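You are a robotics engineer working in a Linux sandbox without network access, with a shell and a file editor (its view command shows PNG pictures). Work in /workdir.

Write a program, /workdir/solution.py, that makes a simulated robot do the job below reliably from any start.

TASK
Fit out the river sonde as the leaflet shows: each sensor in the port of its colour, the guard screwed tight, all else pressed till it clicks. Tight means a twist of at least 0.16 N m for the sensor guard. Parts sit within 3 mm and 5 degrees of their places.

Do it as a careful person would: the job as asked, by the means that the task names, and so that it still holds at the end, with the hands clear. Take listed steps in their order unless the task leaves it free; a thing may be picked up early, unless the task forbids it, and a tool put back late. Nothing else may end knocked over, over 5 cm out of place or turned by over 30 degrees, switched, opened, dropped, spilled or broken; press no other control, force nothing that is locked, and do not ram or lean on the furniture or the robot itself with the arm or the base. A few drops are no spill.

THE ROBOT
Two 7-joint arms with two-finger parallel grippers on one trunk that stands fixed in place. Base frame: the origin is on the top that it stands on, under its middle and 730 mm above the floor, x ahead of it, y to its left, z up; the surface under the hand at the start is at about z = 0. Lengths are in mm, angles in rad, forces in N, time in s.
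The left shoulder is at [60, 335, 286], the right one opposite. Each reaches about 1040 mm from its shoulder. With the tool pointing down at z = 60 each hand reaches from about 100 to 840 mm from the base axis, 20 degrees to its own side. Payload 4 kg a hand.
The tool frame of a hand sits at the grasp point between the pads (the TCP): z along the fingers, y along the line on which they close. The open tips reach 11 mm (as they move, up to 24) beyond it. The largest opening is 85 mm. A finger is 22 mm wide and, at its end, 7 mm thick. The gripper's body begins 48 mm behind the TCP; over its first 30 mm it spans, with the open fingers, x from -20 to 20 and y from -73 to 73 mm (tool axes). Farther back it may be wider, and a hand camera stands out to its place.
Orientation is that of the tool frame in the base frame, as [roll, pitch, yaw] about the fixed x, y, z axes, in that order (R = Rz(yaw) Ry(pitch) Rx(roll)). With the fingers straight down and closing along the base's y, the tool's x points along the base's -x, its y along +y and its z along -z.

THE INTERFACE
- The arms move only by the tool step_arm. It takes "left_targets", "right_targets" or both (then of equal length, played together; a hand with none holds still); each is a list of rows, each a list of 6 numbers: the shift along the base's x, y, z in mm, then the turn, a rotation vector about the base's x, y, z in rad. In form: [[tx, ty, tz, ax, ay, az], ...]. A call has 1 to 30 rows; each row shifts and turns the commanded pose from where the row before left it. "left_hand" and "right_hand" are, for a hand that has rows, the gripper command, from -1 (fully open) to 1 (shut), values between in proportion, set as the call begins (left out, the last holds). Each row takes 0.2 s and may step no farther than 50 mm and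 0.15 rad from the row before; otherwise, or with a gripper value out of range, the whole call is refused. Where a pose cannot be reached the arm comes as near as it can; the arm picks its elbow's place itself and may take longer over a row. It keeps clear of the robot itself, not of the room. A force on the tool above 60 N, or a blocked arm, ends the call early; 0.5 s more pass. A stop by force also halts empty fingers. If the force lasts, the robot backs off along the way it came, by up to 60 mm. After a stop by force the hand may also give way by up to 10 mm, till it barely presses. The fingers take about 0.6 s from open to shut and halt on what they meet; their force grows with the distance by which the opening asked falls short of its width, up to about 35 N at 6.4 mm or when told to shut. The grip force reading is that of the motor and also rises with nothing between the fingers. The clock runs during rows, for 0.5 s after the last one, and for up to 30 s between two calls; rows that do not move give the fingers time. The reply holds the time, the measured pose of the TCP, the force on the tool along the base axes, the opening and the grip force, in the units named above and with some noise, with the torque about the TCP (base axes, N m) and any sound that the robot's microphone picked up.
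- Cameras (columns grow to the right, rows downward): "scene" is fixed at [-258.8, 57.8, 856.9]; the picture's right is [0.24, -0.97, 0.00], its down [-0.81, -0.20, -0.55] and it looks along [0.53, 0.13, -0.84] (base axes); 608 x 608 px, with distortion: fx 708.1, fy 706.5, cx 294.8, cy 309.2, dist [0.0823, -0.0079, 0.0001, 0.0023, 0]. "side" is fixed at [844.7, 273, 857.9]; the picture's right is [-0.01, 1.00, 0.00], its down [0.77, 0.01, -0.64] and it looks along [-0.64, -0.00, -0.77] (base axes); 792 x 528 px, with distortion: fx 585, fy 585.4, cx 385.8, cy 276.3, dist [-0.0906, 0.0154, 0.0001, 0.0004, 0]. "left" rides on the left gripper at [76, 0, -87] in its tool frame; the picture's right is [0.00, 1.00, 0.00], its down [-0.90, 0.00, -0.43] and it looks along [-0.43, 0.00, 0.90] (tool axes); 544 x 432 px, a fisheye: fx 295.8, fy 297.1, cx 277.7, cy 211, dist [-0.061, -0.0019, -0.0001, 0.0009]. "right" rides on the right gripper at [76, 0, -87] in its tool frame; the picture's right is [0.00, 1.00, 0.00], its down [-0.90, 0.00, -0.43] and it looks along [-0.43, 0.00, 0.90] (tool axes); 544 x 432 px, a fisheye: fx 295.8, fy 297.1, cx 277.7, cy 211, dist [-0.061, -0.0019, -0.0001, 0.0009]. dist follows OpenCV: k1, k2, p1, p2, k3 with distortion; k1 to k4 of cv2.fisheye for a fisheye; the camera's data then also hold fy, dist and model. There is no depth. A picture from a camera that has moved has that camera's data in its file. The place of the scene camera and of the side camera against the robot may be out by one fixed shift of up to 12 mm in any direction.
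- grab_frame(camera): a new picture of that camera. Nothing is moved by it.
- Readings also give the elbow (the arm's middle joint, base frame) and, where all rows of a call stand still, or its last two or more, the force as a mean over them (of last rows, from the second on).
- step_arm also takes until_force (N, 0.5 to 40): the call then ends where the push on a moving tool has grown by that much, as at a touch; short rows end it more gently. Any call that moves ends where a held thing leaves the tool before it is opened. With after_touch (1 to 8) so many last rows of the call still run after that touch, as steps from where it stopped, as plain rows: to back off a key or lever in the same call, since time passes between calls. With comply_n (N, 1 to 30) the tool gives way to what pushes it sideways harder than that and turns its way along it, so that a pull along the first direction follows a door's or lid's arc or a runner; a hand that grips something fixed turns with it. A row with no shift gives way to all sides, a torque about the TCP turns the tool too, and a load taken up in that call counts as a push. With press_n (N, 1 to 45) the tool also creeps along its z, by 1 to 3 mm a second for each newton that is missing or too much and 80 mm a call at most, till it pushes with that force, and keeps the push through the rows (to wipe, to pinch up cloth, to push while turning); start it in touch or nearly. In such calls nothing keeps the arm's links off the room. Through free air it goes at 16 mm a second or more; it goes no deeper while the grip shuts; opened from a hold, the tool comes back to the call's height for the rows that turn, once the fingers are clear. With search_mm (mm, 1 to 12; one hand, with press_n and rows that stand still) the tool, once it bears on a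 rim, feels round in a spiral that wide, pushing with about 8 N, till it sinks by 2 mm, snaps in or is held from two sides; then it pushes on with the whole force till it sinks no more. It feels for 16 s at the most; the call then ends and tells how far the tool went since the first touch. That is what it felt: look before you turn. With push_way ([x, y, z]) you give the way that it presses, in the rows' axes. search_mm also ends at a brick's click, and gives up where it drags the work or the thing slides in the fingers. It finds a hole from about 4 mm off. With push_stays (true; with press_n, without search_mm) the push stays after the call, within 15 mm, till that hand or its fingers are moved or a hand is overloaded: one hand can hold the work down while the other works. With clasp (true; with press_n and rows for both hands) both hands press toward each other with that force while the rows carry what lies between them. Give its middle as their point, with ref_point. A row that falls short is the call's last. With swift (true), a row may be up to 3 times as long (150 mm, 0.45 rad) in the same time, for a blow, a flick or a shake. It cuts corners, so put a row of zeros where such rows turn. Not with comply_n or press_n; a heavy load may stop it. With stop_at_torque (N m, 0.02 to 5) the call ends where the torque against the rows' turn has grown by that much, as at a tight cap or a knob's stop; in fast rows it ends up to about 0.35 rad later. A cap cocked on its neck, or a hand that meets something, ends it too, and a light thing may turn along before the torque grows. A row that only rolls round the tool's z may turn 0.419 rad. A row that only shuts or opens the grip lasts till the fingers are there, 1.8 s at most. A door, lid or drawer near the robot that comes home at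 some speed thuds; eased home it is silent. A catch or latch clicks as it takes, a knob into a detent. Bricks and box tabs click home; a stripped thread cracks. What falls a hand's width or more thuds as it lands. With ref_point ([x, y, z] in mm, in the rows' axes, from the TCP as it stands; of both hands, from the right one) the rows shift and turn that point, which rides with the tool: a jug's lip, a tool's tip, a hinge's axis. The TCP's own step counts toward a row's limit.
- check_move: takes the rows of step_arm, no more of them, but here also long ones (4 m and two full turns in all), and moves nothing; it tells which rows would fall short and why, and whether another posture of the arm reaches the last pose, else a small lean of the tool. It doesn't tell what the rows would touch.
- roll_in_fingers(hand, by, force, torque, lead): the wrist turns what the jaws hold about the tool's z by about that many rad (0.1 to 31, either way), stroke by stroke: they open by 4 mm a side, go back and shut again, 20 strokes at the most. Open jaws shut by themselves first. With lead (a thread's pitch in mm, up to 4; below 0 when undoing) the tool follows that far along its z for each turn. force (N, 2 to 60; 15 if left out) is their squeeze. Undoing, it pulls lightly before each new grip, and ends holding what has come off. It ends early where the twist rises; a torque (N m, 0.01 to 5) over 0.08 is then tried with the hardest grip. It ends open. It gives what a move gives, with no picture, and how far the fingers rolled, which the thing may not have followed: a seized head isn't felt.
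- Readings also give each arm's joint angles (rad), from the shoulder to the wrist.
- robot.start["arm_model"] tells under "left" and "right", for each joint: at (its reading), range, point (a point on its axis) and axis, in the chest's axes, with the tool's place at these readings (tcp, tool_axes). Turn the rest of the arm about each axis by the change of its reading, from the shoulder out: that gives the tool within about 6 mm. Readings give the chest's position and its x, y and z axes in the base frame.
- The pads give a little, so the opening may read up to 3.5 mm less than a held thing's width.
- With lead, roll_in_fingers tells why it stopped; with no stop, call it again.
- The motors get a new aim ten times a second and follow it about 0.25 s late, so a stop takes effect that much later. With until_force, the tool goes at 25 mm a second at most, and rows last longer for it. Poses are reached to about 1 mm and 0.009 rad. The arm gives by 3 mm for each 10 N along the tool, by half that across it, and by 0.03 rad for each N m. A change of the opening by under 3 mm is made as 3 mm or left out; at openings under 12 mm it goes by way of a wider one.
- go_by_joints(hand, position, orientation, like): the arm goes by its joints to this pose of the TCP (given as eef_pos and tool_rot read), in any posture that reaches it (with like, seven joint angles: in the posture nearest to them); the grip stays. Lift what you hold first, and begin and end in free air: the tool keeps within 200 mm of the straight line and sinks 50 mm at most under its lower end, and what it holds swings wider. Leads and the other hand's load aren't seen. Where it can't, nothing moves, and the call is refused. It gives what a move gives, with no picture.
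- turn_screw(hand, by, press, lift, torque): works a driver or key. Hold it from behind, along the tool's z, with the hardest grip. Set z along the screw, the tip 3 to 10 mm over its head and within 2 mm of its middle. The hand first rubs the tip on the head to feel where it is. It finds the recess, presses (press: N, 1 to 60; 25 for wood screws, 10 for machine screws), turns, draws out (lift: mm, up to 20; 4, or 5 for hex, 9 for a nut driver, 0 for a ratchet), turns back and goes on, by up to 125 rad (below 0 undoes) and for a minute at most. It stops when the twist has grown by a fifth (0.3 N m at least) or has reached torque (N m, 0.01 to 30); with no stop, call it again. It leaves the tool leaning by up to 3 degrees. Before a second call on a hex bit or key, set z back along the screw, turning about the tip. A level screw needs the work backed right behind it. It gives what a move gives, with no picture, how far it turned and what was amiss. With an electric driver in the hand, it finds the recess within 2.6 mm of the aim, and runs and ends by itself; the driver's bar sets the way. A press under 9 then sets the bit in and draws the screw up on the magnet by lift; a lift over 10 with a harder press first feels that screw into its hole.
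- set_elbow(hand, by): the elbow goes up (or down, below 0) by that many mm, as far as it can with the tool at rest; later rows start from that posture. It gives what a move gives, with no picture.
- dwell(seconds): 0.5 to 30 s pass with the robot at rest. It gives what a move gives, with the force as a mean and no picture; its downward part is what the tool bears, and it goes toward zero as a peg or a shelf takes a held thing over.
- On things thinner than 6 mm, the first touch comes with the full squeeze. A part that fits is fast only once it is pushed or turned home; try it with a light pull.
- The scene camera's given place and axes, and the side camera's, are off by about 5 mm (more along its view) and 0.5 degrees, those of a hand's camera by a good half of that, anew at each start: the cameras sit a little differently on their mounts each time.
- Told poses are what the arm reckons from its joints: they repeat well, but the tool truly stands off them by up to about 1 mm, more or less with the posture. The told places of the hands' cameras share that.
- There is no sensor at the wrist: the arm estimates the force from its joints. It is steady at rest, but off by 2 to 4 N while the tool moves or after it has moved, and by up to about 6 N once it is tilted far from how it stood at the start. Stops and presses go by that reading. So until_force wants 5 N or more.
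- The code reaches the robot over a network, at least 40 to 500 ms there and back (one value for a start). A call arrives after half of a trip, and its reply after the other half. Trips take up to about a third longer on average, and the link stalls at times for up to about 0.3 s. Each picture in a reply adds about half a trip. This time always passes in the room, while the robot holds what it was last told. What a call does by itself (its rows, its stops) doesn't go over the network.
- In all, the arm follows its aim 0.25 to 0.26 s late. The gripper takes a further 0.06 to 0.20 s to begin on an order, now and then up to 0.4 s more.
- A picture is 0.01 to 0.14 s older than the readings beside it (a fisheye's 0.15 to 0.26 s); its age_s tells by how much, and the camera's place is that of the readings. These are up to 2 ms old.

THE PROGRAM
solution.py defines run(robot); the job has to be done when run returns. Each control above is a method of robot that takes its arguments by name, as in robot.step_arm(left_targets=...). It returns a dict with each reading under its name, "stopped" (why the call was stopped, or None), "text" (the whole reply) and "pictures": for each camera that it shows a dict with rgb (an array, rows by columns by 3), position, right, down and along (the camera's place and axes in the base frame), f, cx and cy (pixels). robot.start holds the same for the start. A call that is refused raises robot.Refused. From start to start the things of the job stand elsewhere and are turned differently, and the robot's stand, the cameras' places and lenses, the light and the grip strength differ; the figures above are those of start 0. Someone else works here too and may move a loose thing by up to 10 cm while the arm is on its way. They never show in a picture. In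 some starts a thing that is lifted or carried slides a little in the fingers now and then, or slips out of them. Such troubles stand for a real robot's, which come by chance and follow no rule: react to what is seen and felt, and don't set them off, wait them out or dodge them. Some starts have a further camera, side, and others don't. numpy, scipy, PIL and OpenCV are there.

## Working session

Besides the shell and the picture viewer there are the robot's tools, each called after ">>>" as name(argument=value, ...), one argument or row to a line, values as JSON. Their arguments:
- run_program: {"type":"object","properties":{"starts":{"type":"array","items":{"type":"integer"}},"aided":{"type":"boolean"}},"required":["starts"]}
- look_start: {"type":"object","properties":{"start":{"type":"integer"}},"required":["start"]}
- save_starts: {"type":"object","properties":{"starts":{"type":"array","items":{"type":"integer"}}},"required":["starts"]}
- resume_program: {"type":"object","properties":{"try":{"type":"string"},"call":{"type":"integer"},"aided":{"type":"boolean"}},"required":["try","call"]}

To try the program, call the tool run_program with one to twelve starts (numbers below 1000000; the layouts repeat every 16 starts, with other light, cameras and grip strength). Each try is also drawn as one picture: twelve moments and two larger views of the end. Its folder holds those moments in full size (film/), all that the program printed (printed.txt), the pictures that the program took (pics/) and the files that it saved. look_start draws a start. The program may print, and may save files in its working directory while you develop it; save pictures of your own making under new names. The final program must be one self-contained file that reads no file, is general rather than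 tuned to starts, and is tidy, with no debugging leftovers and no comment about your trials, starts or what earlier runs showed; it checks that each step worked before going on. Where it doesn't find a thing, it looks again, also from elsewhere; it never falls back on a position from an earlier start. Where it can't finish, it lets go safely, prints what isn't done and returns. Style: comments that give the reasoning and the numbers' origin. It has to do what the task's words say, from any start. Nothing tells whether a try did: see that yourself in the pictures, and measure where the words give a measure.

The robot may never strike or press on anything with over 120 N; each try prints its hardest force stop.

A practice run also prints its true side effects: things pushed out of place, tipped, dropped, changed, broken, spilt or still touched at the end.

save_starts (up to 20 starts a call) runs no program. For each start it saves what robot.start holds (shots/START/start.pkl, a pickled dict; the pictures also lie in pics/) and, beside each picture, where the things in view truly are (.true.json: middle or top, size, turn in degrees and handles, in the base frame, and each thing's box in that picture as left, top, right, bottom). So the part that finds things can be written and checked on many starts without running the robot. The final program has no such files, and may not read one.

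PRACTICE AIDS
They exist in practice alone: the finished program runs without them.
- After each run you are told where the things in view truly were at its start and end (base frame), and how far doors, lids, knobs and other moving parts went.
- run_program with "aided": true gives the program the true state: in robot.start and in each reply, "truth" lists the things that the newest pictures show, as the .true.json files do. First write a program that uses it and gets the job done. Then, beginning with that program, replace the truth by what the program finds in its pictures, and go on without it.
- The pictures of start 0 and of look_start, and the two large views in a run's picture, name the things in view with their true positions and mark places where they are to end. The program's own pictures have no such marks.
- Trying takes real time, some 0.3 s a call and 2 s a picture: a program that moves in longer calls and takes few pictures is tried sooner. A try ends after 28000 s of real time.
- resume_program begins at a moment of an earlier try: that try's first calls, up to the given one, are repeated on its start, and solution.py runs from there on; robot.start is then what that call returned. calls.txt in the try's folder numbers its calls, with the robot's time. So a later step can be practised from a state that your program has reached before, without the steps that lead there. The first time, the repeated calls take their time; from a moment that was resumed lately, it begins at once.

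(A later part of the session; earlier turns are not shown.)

```bash
cd /workdir; sed -n 1,480p src/50_job.py
```

```text
# --------------------------------------------------------------------------
# Parts and grips. A hold is a part's pose in the tool's axes.
# --------------------------------------------------------------------------
# length, radius; where along it the pads take it and how far beyond the TCP that point then is;
# the openings before the grip and after letting go; the lift that frees it; the height
# of its base when put on, and on the way there, over all that is on the sonde by then.
Part = namedtuple("Part", "length radius grip_at pads wide release lift seat above")
PIN_SEAT = FACE_Z - PORT_DEPTH
GUARD_TOP_Z = GUARD_HOME_Z + GUARD_LEN
PARTS = {colour: Part(SENSOR_LEN, SENSOR_R, 68, 13, 32, 24, 120, PIN_SEAT, 180) for colour in COLOURS}
PARTS["wiper"] = Part(WIPER_LEN, HUB_R, 96, 13, 36, 30, 120, PIN_SEAT, 180)
PARTS["guard"] = Part(GUARD_LEN, GUARD_R, 61, 4, 85, 85, 150, GUARD_REST_Z, 205)
PARTS["sinker"] = Part(SINKER_H, SINKER_R, 16, 14.5, 85, 80, 110, GUARD_TOP_Z - SPIGOT_H, 230)
# How little it is liked, the hold, the width between the pads and the opening before it.
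Grip = namedtuple("Grip", "dislike hold width wide")
HOVER = 80.0      # the look before a grip is taken this far over it, clear of the tallest neighbour
FINGERTIPS = 24.0  # beyond the TCP when shut
TIPS_HALF = np.array([11.0, 7.0, 0.0])     # of the face that they then form together
# To be turned over, the sinker is held by its middle, this far beyond the TCP. The tool can then
# lean through a right angle, between these limits, with fingers and camera clear of the bench.
TUMBLE_AT, TUMBLE_LEANS = 16.0, np.linspace(-50, 40, 7) * DEG
# A hole takes a pin that is up to 1.4 mm off. After a miss the aim goes round in steps of
# 1.6 mm, first toward and from the camera, which is the way that it judges worst.
TAPS = 1.6 * np.array([(0, 0), (0, 0), (1, 0), (-1, 0), (0, 1), (0, -1), (2, 0), (-2, 0),
                       (1, 1), (-1, -1), (1, -1), (-1, 1), (3, 0), (-3, 0)])
ROUNDS = 16       # of seeking, taking and putting on, for one part
SWEEPS = 3        # of the whole bench, before a part counts as lost
WORK_RADIUS = 490.0  # the parts are laid out within 390 mm of the sonde, and may be moved by 100
EXACT = 1e-3      # the spread of what a fit is not to change


def label(name):
    return name + " sensor" if name in COLOURS else name


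def least_share(name, pose):
    """Of an outline that has to lie on edges. A true fit has over 0.7 and a false one
    up to 0.5, but a wiper that lies loses one flank of its shaft in its own shadow."""
    return 0.48 if name == "wiper" and not upright(pose) else 0.6


def tips_at(opening):
    """The fingertips draw back as they open."""
    return np.interp(opening, [30, 58, 85], [FINGERTIPS, 19.5, 11])


def finger_points(opening):
    """Points on the fingers, which are 22 mm wide and 7 thick, and on the links that spread out behind them."""
    profile = list(itertools.product((0, 7), (0, 8, 16, 24, 38))) + [(19, 45), (31, 52)]
    return np.array([(x, side * (opening / 2 + y), tips_at(opening) - z) for x in np.linspace(-11, 11, 5)
                     for side in (1, -1) for y, z in profile])


def tool_for(pose, hold):
    R = pose[1] @ hold[1].T
    return pose[0] - R @ hold[0], R


def raised(pose, mm):
    return pose[0] + mm * UP, pose[1]


def backed(pose, mm):
    return pose[0] - mm * pose[1][:, 2], pose[1]


def camera_on(target, distance, heading, lean):
    """The tool pose that shows a point in the clear middle of the picture, 12 degrees off the fingers."""
    R = tool_axes(heading, lean)
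    return target - R @ (CAMERA + distance * np.array([-np.sin(12 * DEG), 0, np.cos(12 * DEG)])), R


def usual_grips(name, shifts=(0, -6, 6)):
    """The ways to take a part as it is laid out. The tool may lean, which widens the arm's reach,
    and may stand off a sensor's middle, which keeps the fingers off its neighbours on the sonde."""
    part = PARTS[name]
    if name == "guard":
        # It lies when taken and stands when put on. With the camera toward the foot and
        # the fingers leaning that way too, the hand then stays over all loose things.
        ways = [(lean, 0, shift) for lean in (75, 60, 87) for shift in shifts]
    else:
        ways = [(lean, x, 0) for lean in (0, 15, -15, 30, -30) for x in ((0, 4, -4, 7, -7) if name in COLOURS else (0,))]
    for lean, x, shift in ways:
        # The brush points at the camera but for half a side of the sixteen-sided hub:
        # pads that take it by two corners let it roll.
        axes = tool_axes(np.pi * 17 / 16 if name == "wiper" else 0.0, lean * DEG).T
        hold = np.array([x, 0, part.pads]) - (part.grip_at + shift) * axes[:, 2], axes
        yield Grip(abs(abs(lean) - ways[0][0]) / 50 + abs(x) / 40 + abs(shift) / 20, hold, 2 * part.radius, part.wide)


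def lying_grips(name, places):
    """Across a rod that lies, with the fingertips 1.5 mm over the bench. They may lean along it, which keeps
    the hand off its neighbours, as long as the pads still reach below its middle over half of their width.
    With the camera toward its top, the wrist ends near its stop when the rod is raised."""
    width, rest = 2 * (SHAFT_R if name == "wiper" else SENSOR_R), at_rest(name, ORIGIN, level(0.0))
    for (k, along), lean, heading in itertools.product(enumerate(places), (0, 10, -10, -20), (0, 180)):
        R = tool_axes(heading * DEG, lean * DEG)
        tcp = np.array([along, 0, 1.5 - along_part(rest, along)[2]]) - R @ [11 * np.sign(lean), 0, FINGERTIPS]
        hold = in_hand((tcp, R), (ORIGIN, pointing(level(0.0))))
        yield Grip(k / 5 + abs(lean) / 12 + heading / 200, hold, width, width + 12)


def onward_grips(name, pose):
    """The grips from which a part can go on: to the sonde, or, if it is a rod
    that lies, to the other hand, for which its upper part has to stay free."""
    if name == "guard" or upright(pose):
        return usual_grips(name)
    return [] if name == "sinker" else lying_grips(name, (56, 46, 64) if name == "wiper" else (24, 30, 18))


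def moving_grips(name, pose):
    """These and others, which only serve to move it."""
    if upright(pose):
        return onward_grips(name, pose)
    if name == "sinker":
        return [Grip(abs(lean) / 50, end_for_end((TUMBLE_AT * UP - SINKER_H / 2 * axes[:, 2], axes), SINKER_H), 2 * SINKER_R, 85)
                for lean in (0, 20, -20, -40) for axes in [tool_axes(0.0, lean * DEG).T]]
    if name == "guard":
        grips = [grip._replace(wide=wide) for grip in usual_grips(name, (0, -20, 20, -46, 46)) for wide in (85, 68)]
        return grips + [grip._replace(hold=end_for_end(grip.hold, GUARD_LEN)) for grip in grips]
    return lying_grips(name, (46, 56, 38, 66, 30, 22, 14) if name == "wiper" else (40, 47, 33, 54, 26, 61, 68, 18, 75))


def squared(hold):
    """The pads centre a round part between them and lay it along them, whatever was seen."""
    base, axes = hold
    axis = unit(axes[:, 2] * [1, 0, 1])
    return base * [1, 0, 1], spin(np.cross(axes[:, 2], axis)) @ axes


def at_rest(name, middle, axis, support=0.0):
    """The pose of a part that rests on a level support, as near to this middle and axis as can be."""
    part = PARTS[name]
    if name == "sinker":
        axis, z = np.sign(axis[2]) * UP, SINKER_H / 2
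    else:
        slope = WIPER_SLOPE * (name == "wiper")
        axis, z = unit(level(bearing(axis)) + slope * UP), part.radius - slope * (BRUSH_LOW - WIPER_LEN / 2)
    return at_height(middle, support + z) - part.length / 2 * axis, pointing(axis)


def settled(name, pose):
    """A fit is good to about 3 mm and 3 degrees. A part that is nearly
    upright, or nearly at rest on something level, is taken to be just that."""
    middle, axis = along_part(pose, PARTS[name].length / 2), pose[1][:, 2]
    for support in (0.0, PLATE_Z, HOLDER_Z):
        rest = at_rest(name, middle, axis, support)
        if abs(along_part(rest, PARTS[name].length / 2)[2] - middle[2]) < 4.5 and rest[1][:, 2] @ axis > np.cos(5 * DEG):
            return rest
    axis = UP if axis[2] > np.cos(5 * DEG) else axis
    return middle - PARTS[name].length / 2 * axis, pointing(axis)


def fit_fallen(views, name, rough, holes):
    """The share that fits and the exact pose of a fallen part, from close views of its rough pose."""
    length = PARTS[name].length
    pose = search_fallen(views, name, length, along_part(rough, length / 2), 25, [rough] + holes)[1]
    middle = along_part(pose, length / 2)
    guesses = [pose] + [hole for hole in holes if np.linalg.norm(along_part(hole, length / 2) - middle) < 15]
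    if name == "sinker":
        guesses.append(at_rest(name, middle, UP))
        guesses += [end_for_end(guess, length) for guess in guesses]
    elif name == "wiper":      # standing, it shows its brush more than its shaft
        area = Area(views, along_part(pose, length)[:2], 18, 32, cell=1)
        guesses = [search_wiper(area, guess[0][2])[1] if upright(guess) else guess for guess in guesses]
    share, pose, _ = max((fit_part(name, views, guess, along_part(guess, length / 2), guess[1],
                                   [3, 3, 3, 5 * DEG, 5 * DEG, EXACT], (12, 6, 3, 2) if name == "guard" else (4, 3, 2))
                          for guess in guesses), key=lambda f: f[0])
    if name in COLOURS:
        pose = cap_on_top(views, pose)
    return share, settled(name, right_way_round(views, pose) if name == "guard" else pose)


def tumbling(middle, heading, z, leans):
    """The tool's poses as it leans round the sinker's middle at this height."""
    return [(at_height(middle, z) - TUMBLE_AT * R[:, 2], R) for R in (tool_axes(heading, lean) for lean in leans)]


# --------------------------------------------------------------------------
# The job.
# --------------------------------------------------------------------------
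class Job:
    def __init__(self, robot):
        self.room, readings = Room(), dict(robot.start)
        self.arms = right, left = [Arm(robot, side, self.room, readings) for side in ("right", "left")]
        right.other, left.other = left, right
        self.arm = right          # the one at work; the other is parked meanwhile
        self.giver = None         # unless it holds a part out to it
        self.random = np.random.default_rng(0)
        self.views = []           # from the last look round
        self.sonde = None
        self.holder, self.slots = None, []
        self.loose = {}           # the poses of the loose parts, as far as they are known
        self.last_seen = {}       # the places at which to look for them first
        self.astray = set()       # the parts that have been in a hand, and so may now lie anyhow
        self.in_vain = []         # places at which the part next in turn could not be got
        self.misses = []          # tool poses at which the last tries at a grip failed
        self.grip = None          # on the part in the hand, with the hold as it was at first
        self.hold = None          # as it is now
        self.source = None        # the pose in which that part was found
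        self.placed, self.done = [], []

    # ---- Looking round ----------------------------------------------------

    def use(self, arm):
        if arm.other is not self.giver:
            arm.other.park()
        self.arm = arm

    def look_at(self, arm, target, distance, leans=(0, 15, -15), unlike=()):
        """A picture of a point, with nothing in the way and from a side other than those of the given views."""
        self.use(arm)
        tools = [camera_on(target, distance, heading * DEG, lean * DEG) for lean in leans for heading in range(0, 360, 20)]
        spots, eyes = target + np.vstack([ORIGIN, ring(22, 4)]), np.array([p + R @ CAMERA for p, R in tools])
        rays = spots + unit(eyes[:, None] - spots) * np.arange(25, distance, 12)[:, None, None, None]
        hidden = (self.room.distance(rays) < 2).any(0).mean(1)
        extra = [0.2 * (k // 18) + sum(max(R[:, 1] @ view.tool[1][:, 1] + 0.3, 0) for view in unlike)
                 for k, (_, R) in enumerate(tools)]
        arm.go_to_best([[tool] for tool in tools], extra + 4 * hidden, opening=85, hand=OPEN_HAND)
        return arm.look()

    def views_of(self, target, distance=380, count=2, leans=(0, 15, -15)):
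        """More pictures of a point, by the arm on its side or else by the other."""
        views = []
        for arm in sorted(self.arms, key=lambda arm: np.linalg.norm(arm.chain.shoulder - target)
                          - 150 * (arm is self.arm)):
            try:
                while len(views) < count:
                    views.append(self.masked(self.look_at(arm, target, distance, leans, unlike=views)))
            except Trouble:
                pass
        return views

    def masked(self, view):
        """The view with the trunk and the leaflet's drawings struck off it."""
        for a, b, radius in TRUNK:
            for centre in np.linspace(a, b, int(np.linalg.norm(np.subtract(b, a)) / radius) + 2):
                view.hide_ball(centre, radius + 8)
        if self.room.leaflet is not None:
            foot, inward = self.room.leaflet
            slope = np.linspace(-4, LEAFLET_H + 5, 8)[:, None] * (UP + LEAFLET_LEAN * inward)
            strips = np.linspace(-1, 1, 11)[:, None] * (LEAFLET_W / 2 + 6) * np.cross(UP, inward)
            for a, b in zip(strips, strips[1:]):
                view.hide(foot + np.vstack([slope + a, slope + b]))
        return view

    def first_look(self):
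        """Finds what is fixed or tall, the sonde and the leaflet, from well over both."""
        for arm in self.arms:
            arm.move(at_height(arm.aim[0], max(arm.aim[0][2], LEAFLET_H + 85)), opening=85)
        # The cameras face each other across the space that both arms can reach.
        lookouts = [camera_on(np.array([260, y, 0.0]), 450, heading * DEG, -10 * DEG)
                    for y, heading in ((-175, 90), (265, -90))]
        waiting = dict(zip(self.arms, lookouts))
        for arm in self.arms * 2:
            if arm in waiting and arm.by_joints(arm.chain.posture(*waiting[arm])):
                del waiting[arm]
        views = [self.masked(arm.look()) for arm in self.arms]
        for x, y in ((300, 0), (350, 200), (350, -200), (450, 0), (None, None)):
            score, sonde = search_sonde(Area(views))
            if score > 0.3:
                score, leaflet = search_leaflet(Area(views, cell=4), sonde[1])
                if score > 0.45:
                    break
            if x is None:
                raise Trouble("the sonde and its leaflet were not found")
            views += self.views_of(np.array([x, y, 0.0]), 480)
        self.room.leaflet, self.room.bench = leaflet, (sonde[0], level(sonde[1]))
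        self.note_sonde(sonde)
        return views

    def note_sonde(self, sonde):
        self.sonde = middle, angle = sonde
        self.room.things.update(
            sonde=Body(middle, angle, 0, GUARD_R, FACE_Z), plate=Body(middle, angle, PLATE_HALF, 0, PLATE_Z),
            clamp=Body(middle, angle, 0, CLAMP_R, CLAMP_Z),
            lug=Body(middle - LUG_REACH / 2 * level(angle + np.pi / 2), angle, (9, LUG_REACH / 2), 0, CLAMP_Z))

    def measure_sonde(self, arm):
        """Each arm measures the ports for itself, while none is covered yet."""
        views = []
        for _ in range(3):
            for distance, leans in ((280, (0, -15)), (175, (0, 15)), (175, (0, 15)), (175, (25, 10))):
                views.append(self.look_at(arm, self.sonde[0], distance, leans, unlike=views[-3:]))
            arm.mount = np.zeros(6)
            score, sonde = search_sonde(Area(views[-4:], self.sonde[0][:2], 20, 25, cell=1))
            if score > 0.25 and calibrate(arm, views[-4:], sonde) > 0.7:
                self.note_sonde(arm.sonde)
                return views
        raise Trouble("the ports could not be measured")

    def note(self, name, pose):
        part, axis = PARTS[name], pose[1][:, 2]
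        base, top = pose[0], along_part(pose, part.length)
        if name == "wiper" and upright(pose):
            top = top + (BRUSH_REACH - HUB_R) * pose[1][:, 0]
        height = max(base[2], top[2]) + part.radius * np.hypot(axis[0], axis[1])
        # Rounded ends, set in a little, cover square ones well enough.
        half = max(np.linalg.norm((top - base)[:2]) / 2 - 0.6 * part.radius * np.hypot(axis[0], axis[1]), 0)
        self.room.things[name] = Body((base + top) / 2, bearing(top - base), (half, 0), part.radius, height)
        if name not in self.placed:
            self.loose[name], self.last_seen[name] = pose, at_height(base + top, 0) / 2

    def take_stock(self, views):
        """Notes the parts that these views show as they were laid out. It takes
        a better match to move a thing that is known than to find one that isn't."""
        self.views = [self.masked(view) for view in views]
        area = Area(self.views, self.sonde[0][:2], WORK_RADIUS)
        away = np.linalg.norm((area.points - self.sonde[0])[..., :2], axis=-1)
        area.free &= (away > CLAMP_R) & (away < WORK_RADIUS)
        score, holder = search_holder(area, [name not in self.astray for name in self.slots] or [True] * 5)
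        print("stock holder", round(score, 2), holder[0].round())
        missing = not self.slots or any(name not in self.loose and name not in self.astray for name in self.slots)
        if score > (0.4 if missing else 0.6):
            self.holder, self.slots = holder, self.slots or sort_sensors(area, holder) + ["wiper"]
            self.room.things["holder"] = Body(*holder, HOLDER_HALF, 0, HOLDER_Z)
            for k, name in enumerate(self.slots):
                if name not in self.astray:
                    self.note(name, (slot(holder, k), spin(UP * (holder[1] + np.pi / 2))))
        for name, search in (("guard", search_guard), ("sinker", search_sinker)):
            if name not in self.astray:
                score, pose = search(area)
                print("stock", name, round(score, 2), pose[0].round())
                if score > (0.6 if name in self.loose else 0.36):
                    self.note(name, right_way_round(views, pose) if name == "guard" else pose)

    def seek(self, name):
        """Looks for a part where it was last seen, then over the whole bench. Whatever
        has twice been taken for it in vain is left out of every other search."""
        middle, views = at_height(self.sonde[0], 0), []
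        places = [self.last_seen[name]] if name in self.last_seen else []
        places += [middle + [x, y, 0] for x, y in ((0, 0), (0, -260), (0, 260), (160, 60), (-130, 0))]
        decoys = [a for a, b in itertools.combinations(self.in_vain, 2)
                  if np.linalg.norm(a - b) < 20 and len(self.in_vain) % 2 == 0]
        for place in places:
            new = self.views_of(place, count=3 if name in self.astray else 2)
            for view, decoy in itertools.product(new, decoys):
                view.hide_ball(decoy, 40)
            views += new
            if new:
                self.take_stock(views)
                if name in self.astray:
                    self.find_fallen(name, new, place)
            if name in self.loose or name in self.placed:
                return
        self.in_vain.clear()
        raise Unseen("the %s is nowhere to be seen" % label(name))

    def find_fallen(self, name, views, place):
        """Takes a close look at up to three things round this place that may be the part."""
        part, seat = PARTS[name], self.seat(self.arm, name, 0.0)
        holes = [seat]
        if part.radius <= HUB_R:
            holes += [self.seat(self.arm, colour, 0.0) for colour in COLOURS]
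            holes += [(slot(self.holder, k), np.eye(3)) for k in range(5)]
        for _ in range(3):
            score, pose = search_fallen(views, name, part.length, place, 220, holes)
            middle = along_part(pose, part.length / 2)
            print("far", name, round(score, 2), middle.round())
            if score < 0.25:      # about the best that the bare bench gives
                return
            close = self.views_of(middle, 210, 3, (25, 10))
            if len(close) > 1:
                share, pose = fit_fallen(close, name, pose, holes)
                print("near", name, round(share, 2), along_part(pose, part.length / 2).round(1), pose[1][:, 2].round(2))
                if share > least_share(name, pose):
                    if name != "wiper" and upright(pose) and np.linalg.norm(pose[0] - seat[0]) < 4.5:
                        self.placed.append(name)      # it has dropped into its place
                    return self.note(name, pose)
            for view in views:
                view.hide_ball(middle, 35)

    def sight(self, name, view):
        """A part's exact pose, if it is still about where it was last seen."""
        pose, part = self.loose[name], PARTS[name]
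        middle = along_part(pose, part.length / 2)
        area = Area([view], middle[:2], 18, part.length if name == "guard" else 32, cell=2 if name == "guard" else 1)
        if name == "wiper" and upright(pose):
            guesses = [search_wiper(area, pose[0][2])[1]]
        elif name == "guard" and name not in self.astray:
            # From one side only, its shadow and its windows blur where it ends.
            pose = search_guard(area)[1]
            guesses = [at_rest(name, along_part(pose, GUARD_LEN / 2 + shift), spin(UP * turn * DEG) @ pose[1][:, 2])
                       for shift in (0, 9, -9, 18, -18) for turn in (0, 4, -4)]
        elif name in COLOURS and upright(pose) or name not in self.astray:
            # A round part keeps the turn that it was given, as the plan goes by that.
            found = search_sensor(area, name, pose[0][2]) if name in COLOURS else search_sinker(area)
            guesses = [(found[1][0], pose[1]), pose]
        else:
            # What lies may have rolled on a little.
            guesses = [(pose[0] + roll * pose[1][:, 1], pose[1]) for roll in (0, 7, -7, 14, -14, 21, -21)]
        share, pose = max((self.refit(name, view, guess, 6, (14, 8, 4, 2) if name == "guard" else (6, 3, 2)) for guess in guesses),
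                          key=lambda f: f[0])
        print("sight", name, 1, round(share, 2), pose[0].round(1))
        # A hand that holds it out hides some of it, but also vouches for its place.
        if share < least_share(name, pose) * (0.7 if self.giver else 1):
            raise Trouble("the %s is not where it was" % label(name))
        if name == "guard" and not upright(pose):
            pose = right_way_round([view], pose)
        self.note(name, pose)
        return pose

    @staticmethod
    def refit(name, view, pose, spread, reaches):
        """One view tells a part's place and turn, given its height and slope."""
        return fit_part(name, [view], pose, along_part(pose, PARTS[name].grip_at), np.eye(3),
                        [spread, spread, EXACT, EXACT, EXACT, 0.12], reaches)[:2]

    # ---- Taking a part ----------------------------------------------------

    def squeeze_cost(self, tools, openings, name, slack=0.0):
        """What it counts against tool poses that their fingers come near other things."""
        fingers = np.vstack([finger_points(opening) for opening in openings])
        points = np.array([p + fingers @ R.T for p, R in tools])
        gap = self.room.distance(points, ignore=(name, "bench")).min(-1) + slack
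        return np.where((gap > 1.2) & (points[..., 2].min(-1) > 0), np.clip(5 - gap, 0, None) / 4, np.inf)

    def seat(self, arm, name, angle):
        return at_height(port(arm.sonde, name), PARTS[name].seat), spin(UP * (arm.sonde[1] + angle))

    def ways_on(self, arm, name, hold):
        """Turns of the part on the sonde, the tool's poses for each, and what speaks against them."""
        part = PARTS[name]
        angles = [0.0] if name == "wiper" else np.arange(0, 360, 15) * DEG
        tools = [tool_for(self.seat(arm, name, angle), hold) for angle in angles]
        options = [[raised(tool, part.above - part.seat), tool, backed(tool, 70)] for tool in tools]
        return angles, options, self.squeeze_cost(tools, [part.release], name)

    def lies(self, name):
        return name != "sinker" and not upright(self.loose.get(name, self.source))

    def rating(self, name):
        """A rod that has fallen may lie in a tight spot, where the hand has no room to spare."""
        return dict(ignore=(name,), hand=SHUT_HAND if name != "guard" and self.lies(name) else HAND)

    def rated(self, arm, name, ways):
        """Those of the ways that the arm can go, each with its whole cost put in front. A way ends
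        with the tool's poses and an extra cost."""
        ways = [way for way in ways if np.isfinite(way[-1])]
        costs = arm.rate([way[-2] for way in ways], **self.rating(name))[0] if ways else []
        return [(cost + way[-1], *way) for cost, way in zip(costs, ways) if np.isfinite(cost)]

    def overlap(self, name, pose):
        """How far a part in this pose seems to reach into other things."""
        spine = np.linspace(pose[0], along_part(pose, PARTS[name].length), 12)[1:]
        return max(PARTS[name].radius - self.room.distance(spine, (name, "bench")).min(), 0)

    def slack(self, name, pose):
        """The room is known to a few mm only: a rod that seems to lie in a wall shows that this is farther off."""
        return min(self.overlap(name, pose), 4) if PARTS[name].radius <= HUB_R and not upright(pose) else 0

    def takings(self, arm, name, poses, onward):
        """The ways for an arm to take the part in any of these poses, if need be so that it
        can go onward: (cost, index of the pose, grip, the tool's poses, extra cost)."""
        part, slack, ways = PARTS[name], self.slack(name, poses[0]), []
        for grip in (onward_grips if onward else moving_grips)(name, poses[0]):
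            tools = [tool_for(pose, grip.hold) for pose in poses]
            slopes = np.abs([R[2, 1] for _, R in tools])
            extra = (grip.dislike + np.where(slopes < 0.3, 2 * slopes, np.inf)
                     + self.squeeze_cost(tools, (grip.wide, grip.width), name, slack)
                     + self.squeeze_cost([raised(tool, HOVER) for tool in tools], [85], name)
                     + [2 * sum(np.linalg.norm(p - q) < 10 and abs(R[:, 1] @ S[:, 1]) > 0.9 for q, S in self.misses)
                        for p, R in tools])
            if onward and (name == "guard" or upright(poses[0])) and np.isfinite(extra).any():
                _, options, against = self.ways_on(arm, name, grip.hold)
                extra += (arm.rate(options, ignore=(name,))[0] + against).min()
            ways += [(k, grip, [raised(tool, HOVER), tool, raised(tool, part.lift)], extra[k])
                     for k, tool in enumerate(tools)]
        return self.rated(arm, name, ways)

    def ease(self, name, poses, onward):
        """For each pose, the cost of the best way to take the part there; 10 if there is none."""
        costs = np.full(len(poses), 10.0)
        for arm in self.arms:
            for cost, k, *_ in self.takings(arm, name, poses, onward):
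                costs[k] = min(costs[k], cost)
        return costs
```

```bash
cd /workdir; sed -n 481,950p src/50_job.py
```

```text
    def go_by_best_arm(self, name, plans, opening):
        """Travels to the start of the best of each arm's ways, as `takings` lists them, and returns that way."""
        for arm in sorted(filter(plans.get, plans), key=lambda arm: min(way[0] for way in plans[arm]) + 0.4 * (arm is not self.arm)):
            *_, options, extra = zip(*plans[arm])
            try:
                self.use(arm)
                return plans[arm][arm.go_to_best(options, np.array(extra), opening, other_q=arm.other.q, **self.rating(name))]
            except Trouble:
                pass
        return None

    def approach(self, name):
        """Picks an arm and a grip and goes over the part. Returns the grip, the turn of a round
        part, and whether it can go onward from there or has to be set aside first."""
        pose, arms = self.loose[name], [self.giver.other] if self.giver else self.arms
        turns = spin(np.arange(0, 1 if name == "wiper" and upright(pose) else 360, 15)[:, None] * DEG * UP)
        poses = [(pose[0], pose[1] @ turn) for turn in turns]
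        if self.lies(name) and name in self.astray and len(self.misses) > 2:
            raise NoGrip("the %s can't be got hold of" % label(name))
        for onward in (True,) if self.giver else (True, False):
            way = self.go_by_best_arm(name, {arm: self.takings(arm, name, poses, onward) for arm in arms}, 85)
            if way:
                return way[2], turns[way[1]], onward
        raise NoGrip("neither arm can take the %s" % label(name))

    def pressings(self, name):
        """The tool poses in which the shut fingertips bear on a part that lies, each with its cost."""
        pose, axis = self.loose[name], self.loose[name][1][:, 2]
        # The guard is closed at its ends only, and the wiper has its brush at one.
        places = (14, 110) if name == "guard" else (20, 36, 52, 68)
        radius, slack = SHAFT_R if name == "wiper" else PARTS[name].radius, self.slack(name, pose)
        # To keep off a wall, the tips may lean, and the part's crest may pass 3 mm within their edge.
        spots = patch((0, 4, -4, 8, -8), (0, 4, -4))
        for along, heading, lean in itertools.product(places, range(0, 360, 30), (0, 18, -18, -36)):
            R = tool_axes(bearing(axis) + heading * DEG, lean * DEG)
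            slope = R[:, 2] @ axis
            crest = along_part(pose, along) - radius * unit(R[:, 2] - slope * axis)
            # Tips that slope along the crest touch where it passes under their lower edge.
            way = -np.sign(slope) * (abs(slope) > 0.05) * (axis @ R) * [1, 1, 0]
            run = ((TIPS_HALF - spots * np.sign(way))[:, :2] / np.maximum(np.abs(way[:2]), 1e-6)).min(1, keepdims=True)
            tools = [(crest - R @ (spot + FINGERTIPS * UP), R) for spot in spots + run * way]
            cost = self.squeeze_cost(tools, [0], name, slack) + np.abs(spots).sum(1) / 16 + abs(lean) / 25
            if np.isfinite(cost.min()):
                # Chance varies a second try.
                yield tools[cost.argmin()], cost.min() + self.random.uniform(0, 0.8)

    def drags(self, name):
        """Each arm's ways to draw a part that lies: (cost, the pose it ends in, the tool's poses,
        extra cost). It would roll if drawn sideways, so it goes along itself only."""
        pose, pressings, ways = self.loose[name], list(self.pressings(name)), []
        middle, axis = along_part(pose, PARTS[name].length / 2), pose[1][:, 2]
        for way in level(bearing(axis) + np.array([0, np.pi])) if pressings else []:
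            shifts = list(itertools.takewhile(
                lambda shift: self.overlap(name, (pose[0] + shift, pose[1])) < self.overlap(name, pose) + 2,
                np.arange(20, 141, 20)[:, None] * way))
            ends = [at_rest(name, middle + shift, axis) for shift in shifts]
            for shift, end, ease in zip(shifts, ends, self.ease(name, ends, False) if ends else []):
                for (p, R), cost in pressings:
                    path = [(p + share * shift, R) for share in np.linspace(0, 1, 5)]
                    cost += self.squeeze_cost(path, [0], name, self.slack(name, pose)).max()
                    ways.append((end, [raised(path[0], HOVER)] + path, cost + ease + np.linalg.norm(shift) / 200))
        return {arm: self.rated(arm, name, ways) for arm in self.arms}

    def drag(self, name):
        """Draws a part out of a tight spot; the pads hold better than the bench does."""
        self.misses.clear()
        way = self.lies(name) and self.go_by_best_arm(name, self.drags(name), 0)
        if not way:
            raise Trouble("the %s is out of reach" % label(name))
        arm, (_, end, (hover, start, *_, stop), _) = self.arm, way
        arm.settle(*hover)
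        if not arm.reach(arm.aim[0] + start[0] + 6 * UP - arm.pose[0]) or not arm.creep(arm.aim[0] - 13 * UP, 6, 1):
            raise Trouble("the fingers missed the %s" % label(name))
        print("drag", name, arm.side, start[0].round(), stop[0].round(), start[1][:, 2].round(2), arm.pose[0])
        arm.move(arm.aim[0] + stop[0] - start[0], mm=4, press_n=8, push_way=[0, 0, -1])
        arm.move(*raised(arm.aim, HOVER), mm=10)
        self.note(name, end)

    def grasp(self, name):
        """Shuts a hand on a part; says whether it can go onward in that grip."""
        for _ in range(4):
            grip, turn, onward = self.approach(name)
            arm, planned, views = self.arm, self.loose[name], [self.arm.look()]
            self.misses.append(raised(arm.pose, -HOVER))      # until the grip has worked
            pose = self.sight(name, views[0])
            # The plan leaves each joint at least 3 degrees.
            if angle_between(planned[1], pose[1]) < 3 * DEG and np.linalg.norm(pose[0] - planned[0]) < 15:
                break
            self.misses.pop()
        tool = tool_for((pose[0], pose[1] @ turn), grip.hold)
        # Someone may move it until the last moment, and a closer look is a better one, though the fingers hide more.
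        arm.move(*raised(tool, 55 if name == "guard" else 38), opening=grip.wide)
        views.append(arm.look())
        share, pose = self.refit(name, views[1], pose, 2, (4, 3, 2))
        print("close", name, arm.side, round(share, 2), onward, round(grip.dislike, 2), grip.width)
        if share < 0.75 * least_share(name, pose) or name == "guard" and not upright(pose) and right_way_round(views, pose) is not pose:
            raise Trouble("the %s is not as it seemed" % label(name))
        pose = pose[0], pose[1] @ turn
        tool = tool_for(pose, grip.hold)
        arm.settle(at_height(tool[0], arm.pose[0][2]), tool[1])
        if not arm.reach(arm.aim[0] + tool[0] - arm.pose[0]):
            raise Trouble("the fingers met something on their way to the %s" % label(name))
        arm.settle(*tool)
        hold = in_hand(arm.pose, pose)
        self.source, self.grip = pose, grip._replace(hold=squared(hold))
        arm.grip(0)
        if not self.holding():
            raise Trouble("the fingers missed the %s" % label(name))
        self.carry(name, self.grip.hold)
        self.astray.add(name)
        del self.loose[name], self.room.things[name], self.in_vain[:]
        return onward

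    def lift(self, name):
        self.arm.move(self.arm.aim[0] + PARTS[name].lift * UP, mm=15)
        self.check_hold(name)
        self.misses.clear()

    def hand_over(self, name):
        """Holds a rod upright in mid-air, where the other hand takes it as it would from the holder."""
        giver, taker, kept = self.arm, self.arm.other, (self.grip, self.hold, self.source)
        side = np.sign(taker.chain.shoulder[1])
        tools = [tool_for((np.array([x, y, z]), spin(UP * angle * DEG)), self.hold)
                 for x in (270, 350, 430) for y in (-90, 0, 90) for z in (210, 300) for angle in range(0, 360, 20)]
        # The giver should point at the taker, so that it stays out of its way; chance varies a second try.
        giver.go_to_best([[tool, backed(tool, 90)] for tool in tools],
                         [1 - side * R[1, 2] + p[2] / 200 for p, R in tools] + self.random.uniform(0, 0.6, len(tools)))
        self.check_hold(name)
        base, axes = in_room(giver.pose, self.hold)
        self.note(name, (base + taker.sonde[0] - giver.sonde[0], axes))
        self.giver = giver
        try:
            self.grasp(name)
        except Trouble:
            del self.loose[name], self.room.things[name]
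            self.arm, (self.grip, self.hold, self.source) = giver, kept
            taker.grip(max(taker.opening, PARTS[name].wide))
            taker.move(*raised(taker.aim, 0 if taker.parked else HOVER))
            taker.park()
            raise
        finally:
            self.giver = None
        self.source = slot(self.holder, self.slots.index(name)), self.source[1]
        giver.grip(kept[0].wide)
        giver.hand = OPEN_HAND
        giver.move(*backed(giver.aim, 90))
        giver.park()
        self.check_hold(name)

    def carry(self, name, hold):
        """Notes a hold, and the balls that cover the part in it."""
        part, self.hold = PARTS[name], hold
        inset = min(0.8 * part.radius, part.length / 2)
        along = np.linspace(inset, part.length - inset, int(part.length / part.radius) + 1)[:, None]
        self.arm.hand = np.vstack([HAND, np.c_[along_part(hold, along), np.full(len(along), part.radius + 4)]])

    def holding(self):
        """The pads give by up to 3.5 mm, and they reach 3 mm into the guard's windows."""
        return -7 < self.arm.opening - self.grip.width < 3

    def check_hold(self, name):
        if not self.holding():
            raise Trouble("the %s slipped out of the fingers" % label(name))

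    def measure_hold(self, name, knocked):
        """Sees how the part now sits. One camera hardly tells a slide from a tilt, but
        left to itself a part only slides downward; a knock on its end tilts it too."""
        view = self.arm.look()
        self.check_hold(name)
        pose, (tcp, tool) = in_room(view.tool, self.grip.hold), view.tool
        axes = np.array([np.cross(tool[:, 1], pose[1][:, 2]), tool[:, 1], pose[1][:, 2]]).T
        pads = tcp + PARTS[name].pads * tool[:, 2]
        pivot = pads + (pose[0] - pads) @ axes[:, 0] * axes[:, 0]
        if name == "guard":
            # It was lifted lying, so down was across it, and a pad may sit in a window.
            spread, reaches = [3, 1.5, 3, EXACT, 5 * DEG, EXACT], (16, 8, 4, 2)
        else:
            spread, reaches = [0.3, 0.4, 3, EXACT, (5 if knocked else 1) * DEG, 0.3 if name == "wiper" else EXACT], (5, 3, 2)
        fits = []
        for slide in (0, -4, 4, -8, 8):
            guess = pose[0] + slide * axes[:, 2], pose[1]
            if name == "wiper":
                guess = guess[0], pose[1] @ spin(UP * brush_turn(view, guess))
            share, found, x = fit_part(name, [view], guess, pivot, axes, spread, reaches, held=True)
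            fits.append((share - 0.01 * abs(slide + x[2]), found, x + [0, 0, slide, 0, 0, 0]))
        share, found, x = max(fits, key=lambda f: f[0])
        print("hold", name, round(share, 2), x[:3].round(1), (x[3:] / DEG).round(1))
        if share > 0.25:
            hold = in_hand(view.tool, found)
            self.carry(name, hold if name == "guard" else squared(hold))
        elif name == "guard":
            raise Trouble("the guard has shifted in the fingers")

    # ---- Setting it down --------------------------------------------------

    def set_down(self, name, poses, against=0.0, then=lambda tool: []):
        """Lowers the held part into the handiest of these poses, from which the tool can go on as `then` says."""
        arm, lift, tools = self.arm, PARTS[name].lift, [tool_for(pose, self.hold) for pose in poses]
        k = arm.go_to_best([[raised(tool, lift), tool] + then(tool) for tool in tools], against)
        arm.settle(*raised(tools[k], lift))
        arm.reach(arm.aim[0] + tools[k][0] - arm.pose[0])
        self.note(name, poses[k])
        return poses[k]

    def let_go(self, opening):
        self.arm.grip(opening)
        self.hold, self.arm.hand = None, OPEN_HAND

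    def leave(self, opening):
        self.let_go(opening)
        self.arm.move(*backed(self.arm.aim, 70))

    def bare_spots(self, count):
        """The best places near the sonde where the bench was seen to be plain for 45 mm all round
        and nothing tall is near, and what speaks against each."""
        area = Area(self.views, self.sonde[0][:2], 300, 48, cell=3)
        plain = area.layer(lambda rgb: 1 - np.linalg.norm(grain(rgb), axis=-1), 0.0)
        plain = cv2.erode(cv2.GaussianBlur(plain, (0, 0), 1), cv2.getStructuringElement(cv2.MORPH_ELLIPSE, (31, 31)))
        spots, plain = area.points[16::16, 16::16].reshape(-1, 3), plain[16::16, 16::16].ravel()
        gap = self.room.distance(spots, ("bench",))
        # An arm is handiest some 420 mm from its shoulder's column.
        reach = np.linalg.norm((spots - self.arm.chain.shoulder)[:, :2], axis=1)
        cost = (4 * np.clip(0.7 - plain, 0, None) + np.clip(110 - gap, 0, None) / 30 + np.abs(reach - 420) / 200
                + np.linalg.norm(spots - self.sonde[0], axis=1) / 300 + 5 * (spots[:, 0] < 150) + 10 * (gap < 55))
        best = np.argsort(cost)[:count]
        print("spots", spots[best[:4], :2].round().tolist(), plain[best[::5]].round(2), cost[best[::5]].round(1))
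        return spots[best], cost[best]

    def set_aside(self, name):
        """Moves the held part to a bare spot, and leaves it so that it can then be taken and put on."""
        if name == "sinker" and not upright(self.source):
            return self.turn_over()
        (spots, costs), angles = self.bare_spots(30), np.arange(0, 360, 30) * DEG
        against = np.repeat(costs, len(angles))
        poses = [at_rest(name, spot, level(angle) + UP) for spot in spots for angle in angles]
        if name == "sinker":
            poses = [(base, axes @ spin(UP * angle)) for (base, axes), angle in zip(poses, itertools.cycle(angles))]
        self.set_down(name, poses, against + self.ease(name, poses, True))
        self.leave(self.grip.wide)

    def turn_over(self):
        """Tumbles the sinker upright by way of its rim. Before each quarter turn the
        fingers open just enough to swing back round it, so it can't roll away."""
        def swing(tool):
            heading, lean = heading_and_lean(tool[1])
            leans = np.r_[np.linspace(lean, TUMBLE_LEANS[0], 6)[1:], TUMBLE_LEANS[1:]]
            return tumbling(tool[0] + TUMBLE_AT * tool[1][:, 2], heading, SINKER_H / 2, leans)

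        # The wrist sweeps 200 mm to either side, and few places leave room for that.
        (spots, costs), angles = self.bare_spots(80), np.arange(0, 360, 20) * DEG
        poses = [end_for_end((spot, spin(UP * angle)), SINKER_H) for spot in spots for angle in angles]
        arm, middle = self.arm, self.set_down("sinker", poses, np.repeat(costs, len(angles)), swing)[0]
        heading, lean = heading_and_lean(arm.pose[1])
        del self.loose["sinker"]
        for start, end in ((SINKER_H / 2, SINKER_R), (SINKER_R, SINKER_H / 2)):
            self.let_go(2 * SINKER_R + 8)
            arm.glide(tumbling(middle, heading, start + 0.5, np.linspace(lean, TUMBLE_LEANS[0], 7)))
            arm.settle(*tumbling(middle, heading, start + 0.5, TUMBLE_LEANS[:1])[0])
            arm.grip(0)
            self.check_hold("sinker")
            # Its edge swings round at 32 mm from its middle.
            arm.glide(tumbling(middle, heading, 40, TUMBLE_LEANS))
            lean = TUMBLE_LEANS[-1]
            arm.reach(arm.aim[0] + tumbling(middle, heading, end + 0.5, [lean])[0][0] - arm.pose[0])
        self.note("sinker", at_rest("sinker", middle, UP))
        self.leave(85)

    # ---- Putting it on ----------------------------------------------------

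    def base_z(self):
        return in_room(self.arm.pose, self.hold)[0][2]

    def down_to(self, z):
        """The aim that brings the part's base straight down to this height."""
        return self.arm.aim[0] + (z - self.base_z()) * UP

    def tap(self, name, angle, offset):
        """Lowers the part gently onto its place, `offset` aside, and says whether it went in."""
        arm, part = self.arm, PARTS[name]
        base, axes = self.seat(arm, name, angle)
        side = arm.pose[1][:, 1]
        base = base + offset[0] * np.cross(side, UP) + offset[1] * side
        # A part that misses is stopped on the rim, this far over its seat.
        rim = SPIGOT_H if name == "sinker" else FACE_Z - part.seat
        arm.settle(*tool_for((at_height(base, part.above), axes), self.hold))
        if arm.reach(self.down_to(part.seat + rim + 7)):
            arm.settle(*tool_for((at_height(base, part.seat + rim + 7), axes), self.hold))
            arm.creep(self.down_to(part.seat - 12), 5.5, 1)
        print("touch", name, round(self.base_z() - part.seat, 1), offset, arm.clicked)
        self.check_hold(name)
        return arm.clicked or self.base_z() < part.seat + 0.55 * rim

    def put_on(self, name):
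        arm, part = self.arm, PARTS[name]
        angles, options, against = self.ways_on(arm, name, self.hold)
        angle = angles[arm.go_to_best(options, np.minimum(against, 5))]
        arm.clicked = False
        for k, offset in enumerate(TAPS):
            self.measure_hold(name, knocked=k > 0)
            if self.tap(name, angle, offset):
                break
            arm.move(self.down_to(part.above), mm=15)
        else:
            raise Trouble("the %s does not go in" % label(name))
        self.placed.append(name)
        # The weakest grip passes on about 25 N; a stiffer catch is pressed from above.
        if name != "guard" and not arm.clicked:
            arm.creep(self.down_to(part.seat - 8), 20, 1)
            print("push", name, round(self.base_z() - part.seat, 1), arm.clicked)
        self.note(name, self.seat(arm, name, angle))
        self.leave(part.release)

    def press(self, name):
        """Presses a part that stands in its place with the shut fingertips."""
        top = PARTS[name].seat + PARTS[name].length + FINGERTIPS
        arm = self.over(name, top + 8, 0)
        arm.creep(arm.aim[0] - 30 * UP, 36, 1)
        proud = arm.pose[0][2] - top
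        print("press", name, round(proud, 1), arm.clicked)
        arm.move(*raised(arm.aim, 60))
        if proud < -5:
            self.placed.remove(name)
            del self.room.things[name]
            raise Trouble("the %s is not in its place" % label(name))
        # No catch takes over 30 N, so one that is silent now and lets the part sit flush had clicked before.
        if not arm.clicked and abs(proud) > 0.9:
            raise Trouble("the %s does not click" % label(name))

    def over(self, name, z, opening):
        """Brings a hand straight down over a part on the sonde, to this height."""
        for arm in (self.arm, self.arm.other):
            tools = [(at_height(port(arm.sonde, name), z), tool_axes(heading * DEG)) for heading in range(0, 360, 15)]
            options = [[raised(tool, 70), tool] for tool in tools]
            cost, postures = arm.rate(options, ignore=(name,))
            if np.isfinite(cost.min()):
                break
        self.use(arm)
        # The wrist may have to roll both ways, so its last joint should be near its middle.
        tool = tools[arm.go_to_best(options, np.abs(postures[:, 6]) / 2, opening=opening, ignore=(name,))]
        if not arm.reach(arm.aim[0] + tool[0] - arm.pose[0]):
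            raise Trouble("the fingers met the %s too soon" % label(name))
        arm.settle(*tool)
        return arm

    def guard_height(self):
        """Where the guard's foot is on the sonde, from its outline."""
        pose = at_height(self.arm.sonde[0], (GUARD_REST_Z + GUARD_HOME_Z) / 2), np.eye(3)
        share, pose, _ = fit_part("guard", [self.arm.look()], pose, pose[0], np.eye(3),
                                  [0.3, 0.3, 6, EXACT, EXACT, EXACT], (8, 4, 2))
        print("guard", round(share, 2), pose[0].round(1))
        return pose[0][2] if share > 0.25 else np.inf

    def screw(self):
        """Takes the guard by its top band from above and screws it down."""
        arm = self.over("guard", GUARD_REST_Z + GUARD_LEN - 1, 85)
        # One call rolls some two and a half turns, and the thread has three.
        for _ in range(3):
            reply = arm.call("roll_in_fingers", hand=arm.side, by=31, torque=0.25, lead=THREAD_PITCH)
            arm.aim = arm.pose
            print("roll", reply["stopped"])
            if reply["stopped"]:
                break
        else:
            raise Trouble("the guard turns without coming tight")
        # A last twist, well over the 0.16 N m asked, makes sure. The open hand first gets room for it.
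        if arm.chain.high[6] - arm.chain.signs[6] * arm.q[6] < 0.6:
            arm.step([[0, 0, 0, 0, 0, 0.1]] * 6, opening=85)
        arm.grip(0)
        reply = arm.step([[0, 0, 0, 0, 0, -0.02]] * 25, stop_at_torque=0.5)
        print("tight", reply["stopped"], reply[arm.side + "_ft_torque"])
        arm.grip(85)
        arm.move(*raised(arm.aim, 75))
        if not reply["stopped"] or self.guard_height() > GUARD_HOME_Z + 3:
            raise Trouble("the guard does not come tight on the sonde's shoulder")
        self.note("guard", (at_height(arm.sonde[0], GUARD_HOME_Z), np.eye(3)))

    # ---- The whole ----------------------------------------------------------

    def back_off(self, name):
        """After a trouble: straight up into free air, and whatever is still held goes back."""
        arm = self.arm
        if name in self.loose:
            self.in_vain.append(along_part(self.loose.pop(name), PARTS[name].length / 2))
        if self.hold is not None and not self.holding():
            base = in_room(arm.pose, self.hold)[0]
            self.hold, arm.hand, self.last_seen[name] = None, OPEN_HAND, at_height(base, 0)
            # Over a hole the wiper may well have dropped straight in, and it shows little from afar there.
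            for hole in (self.source, self.seat(arm, name, 0.0)):
                if name == "wiper" and upright(hole) and np.linalg.norm((base - hole[0])[:2]) < 10:
                    self.note(name, hole)
        if self.hold is None and arm.opening > 2:      # it may have caught something by mistake
            arm.grip(max(arm.opening, PARTS[name].release))
        arm.move(at_height(arm.pose[0], max(arm.pose[0][2], 290)), mm=15)
        if self.hold is not None:
            turns = spin(np.arange(0, 360 if upright(self.source) else 1, 30)[:, None] * DEG * UP)
            self.set_down(name, [(self.source[0], self.source[1] @ turn) for turn in turns])
            self.leave(self.grip.wide)

    def advance(self, name):
        """Takes a part as far as one grip can, and says whether it is then fitted."""
        if name not in self.placed and name not in self.loose:
            self.seek(name)
        if name not in self.placed:
            try:
                onward = self.grasp(name)
            except NoGrip:
                self.drag(name)
                return False
            self.lift(name)
            if not onward:
                self.set_aside(name)
                return False
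            if name != "guard" and not upright(self.source):
                self.hand_over(name)
            self.put_on(name)
        if name == "guard":
            self.screw()
        elif not self.arm.clicked:
            self.press(name)
        self.arm.clicked = self.arm.other.clicked = False
        return True

    def attempt(self, name):
        troubled, sweeps = False, 0
        for _ in range(ROUNDS):
            try:
                if troubled:
                    self.back_off(name)
                troubled = False
                if self.advance(name):
                    return self.done.append(name)
            except (Trouble, ValueError) as trouble:      # the latter from a fit that has nothing to go by
                print("Trouble:", trouble)
                troubled, sweeps = True, sweeps + isinstance(trouble, Unseen)
                if sweeps == SWEEPS:
                    break
        self.give_up(name)
        raise Trouble("the %s could not be fitted" % label(name))

    def give_up(self, name):
        """Leaves the hand empty and clear. A part that can't go back is lowered onto what is beneath it."""
        try:
            self.back_off(name)
        except Trouble:
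            if self.hold is not None:
                self.arm.creep(self.down_to(0))
                self.let_go(self.grip.wide)
                self.arm.move(*raised(self.arm.aim, 100))

    def work(self):
        views = self.first_look()
        for arm in self.arms[::-1]:
            views += self.measure_sonde(arm)
        self.take_stock(views)
        for name in PARTS:
            self.attempt(name)
        self.arm.move(*raised(self.arm.aim, 60))


def run(robot):
    job = Job(robot)
    try:
        job.work()
    except Trouble as trouble:
        print("Stopped:", trouble)
    left = [label(name) for name in PARTS if name not in job.done]
    print("Not fitted: " + ", ".join(left) if left else "The sonde is fitted out.")
```

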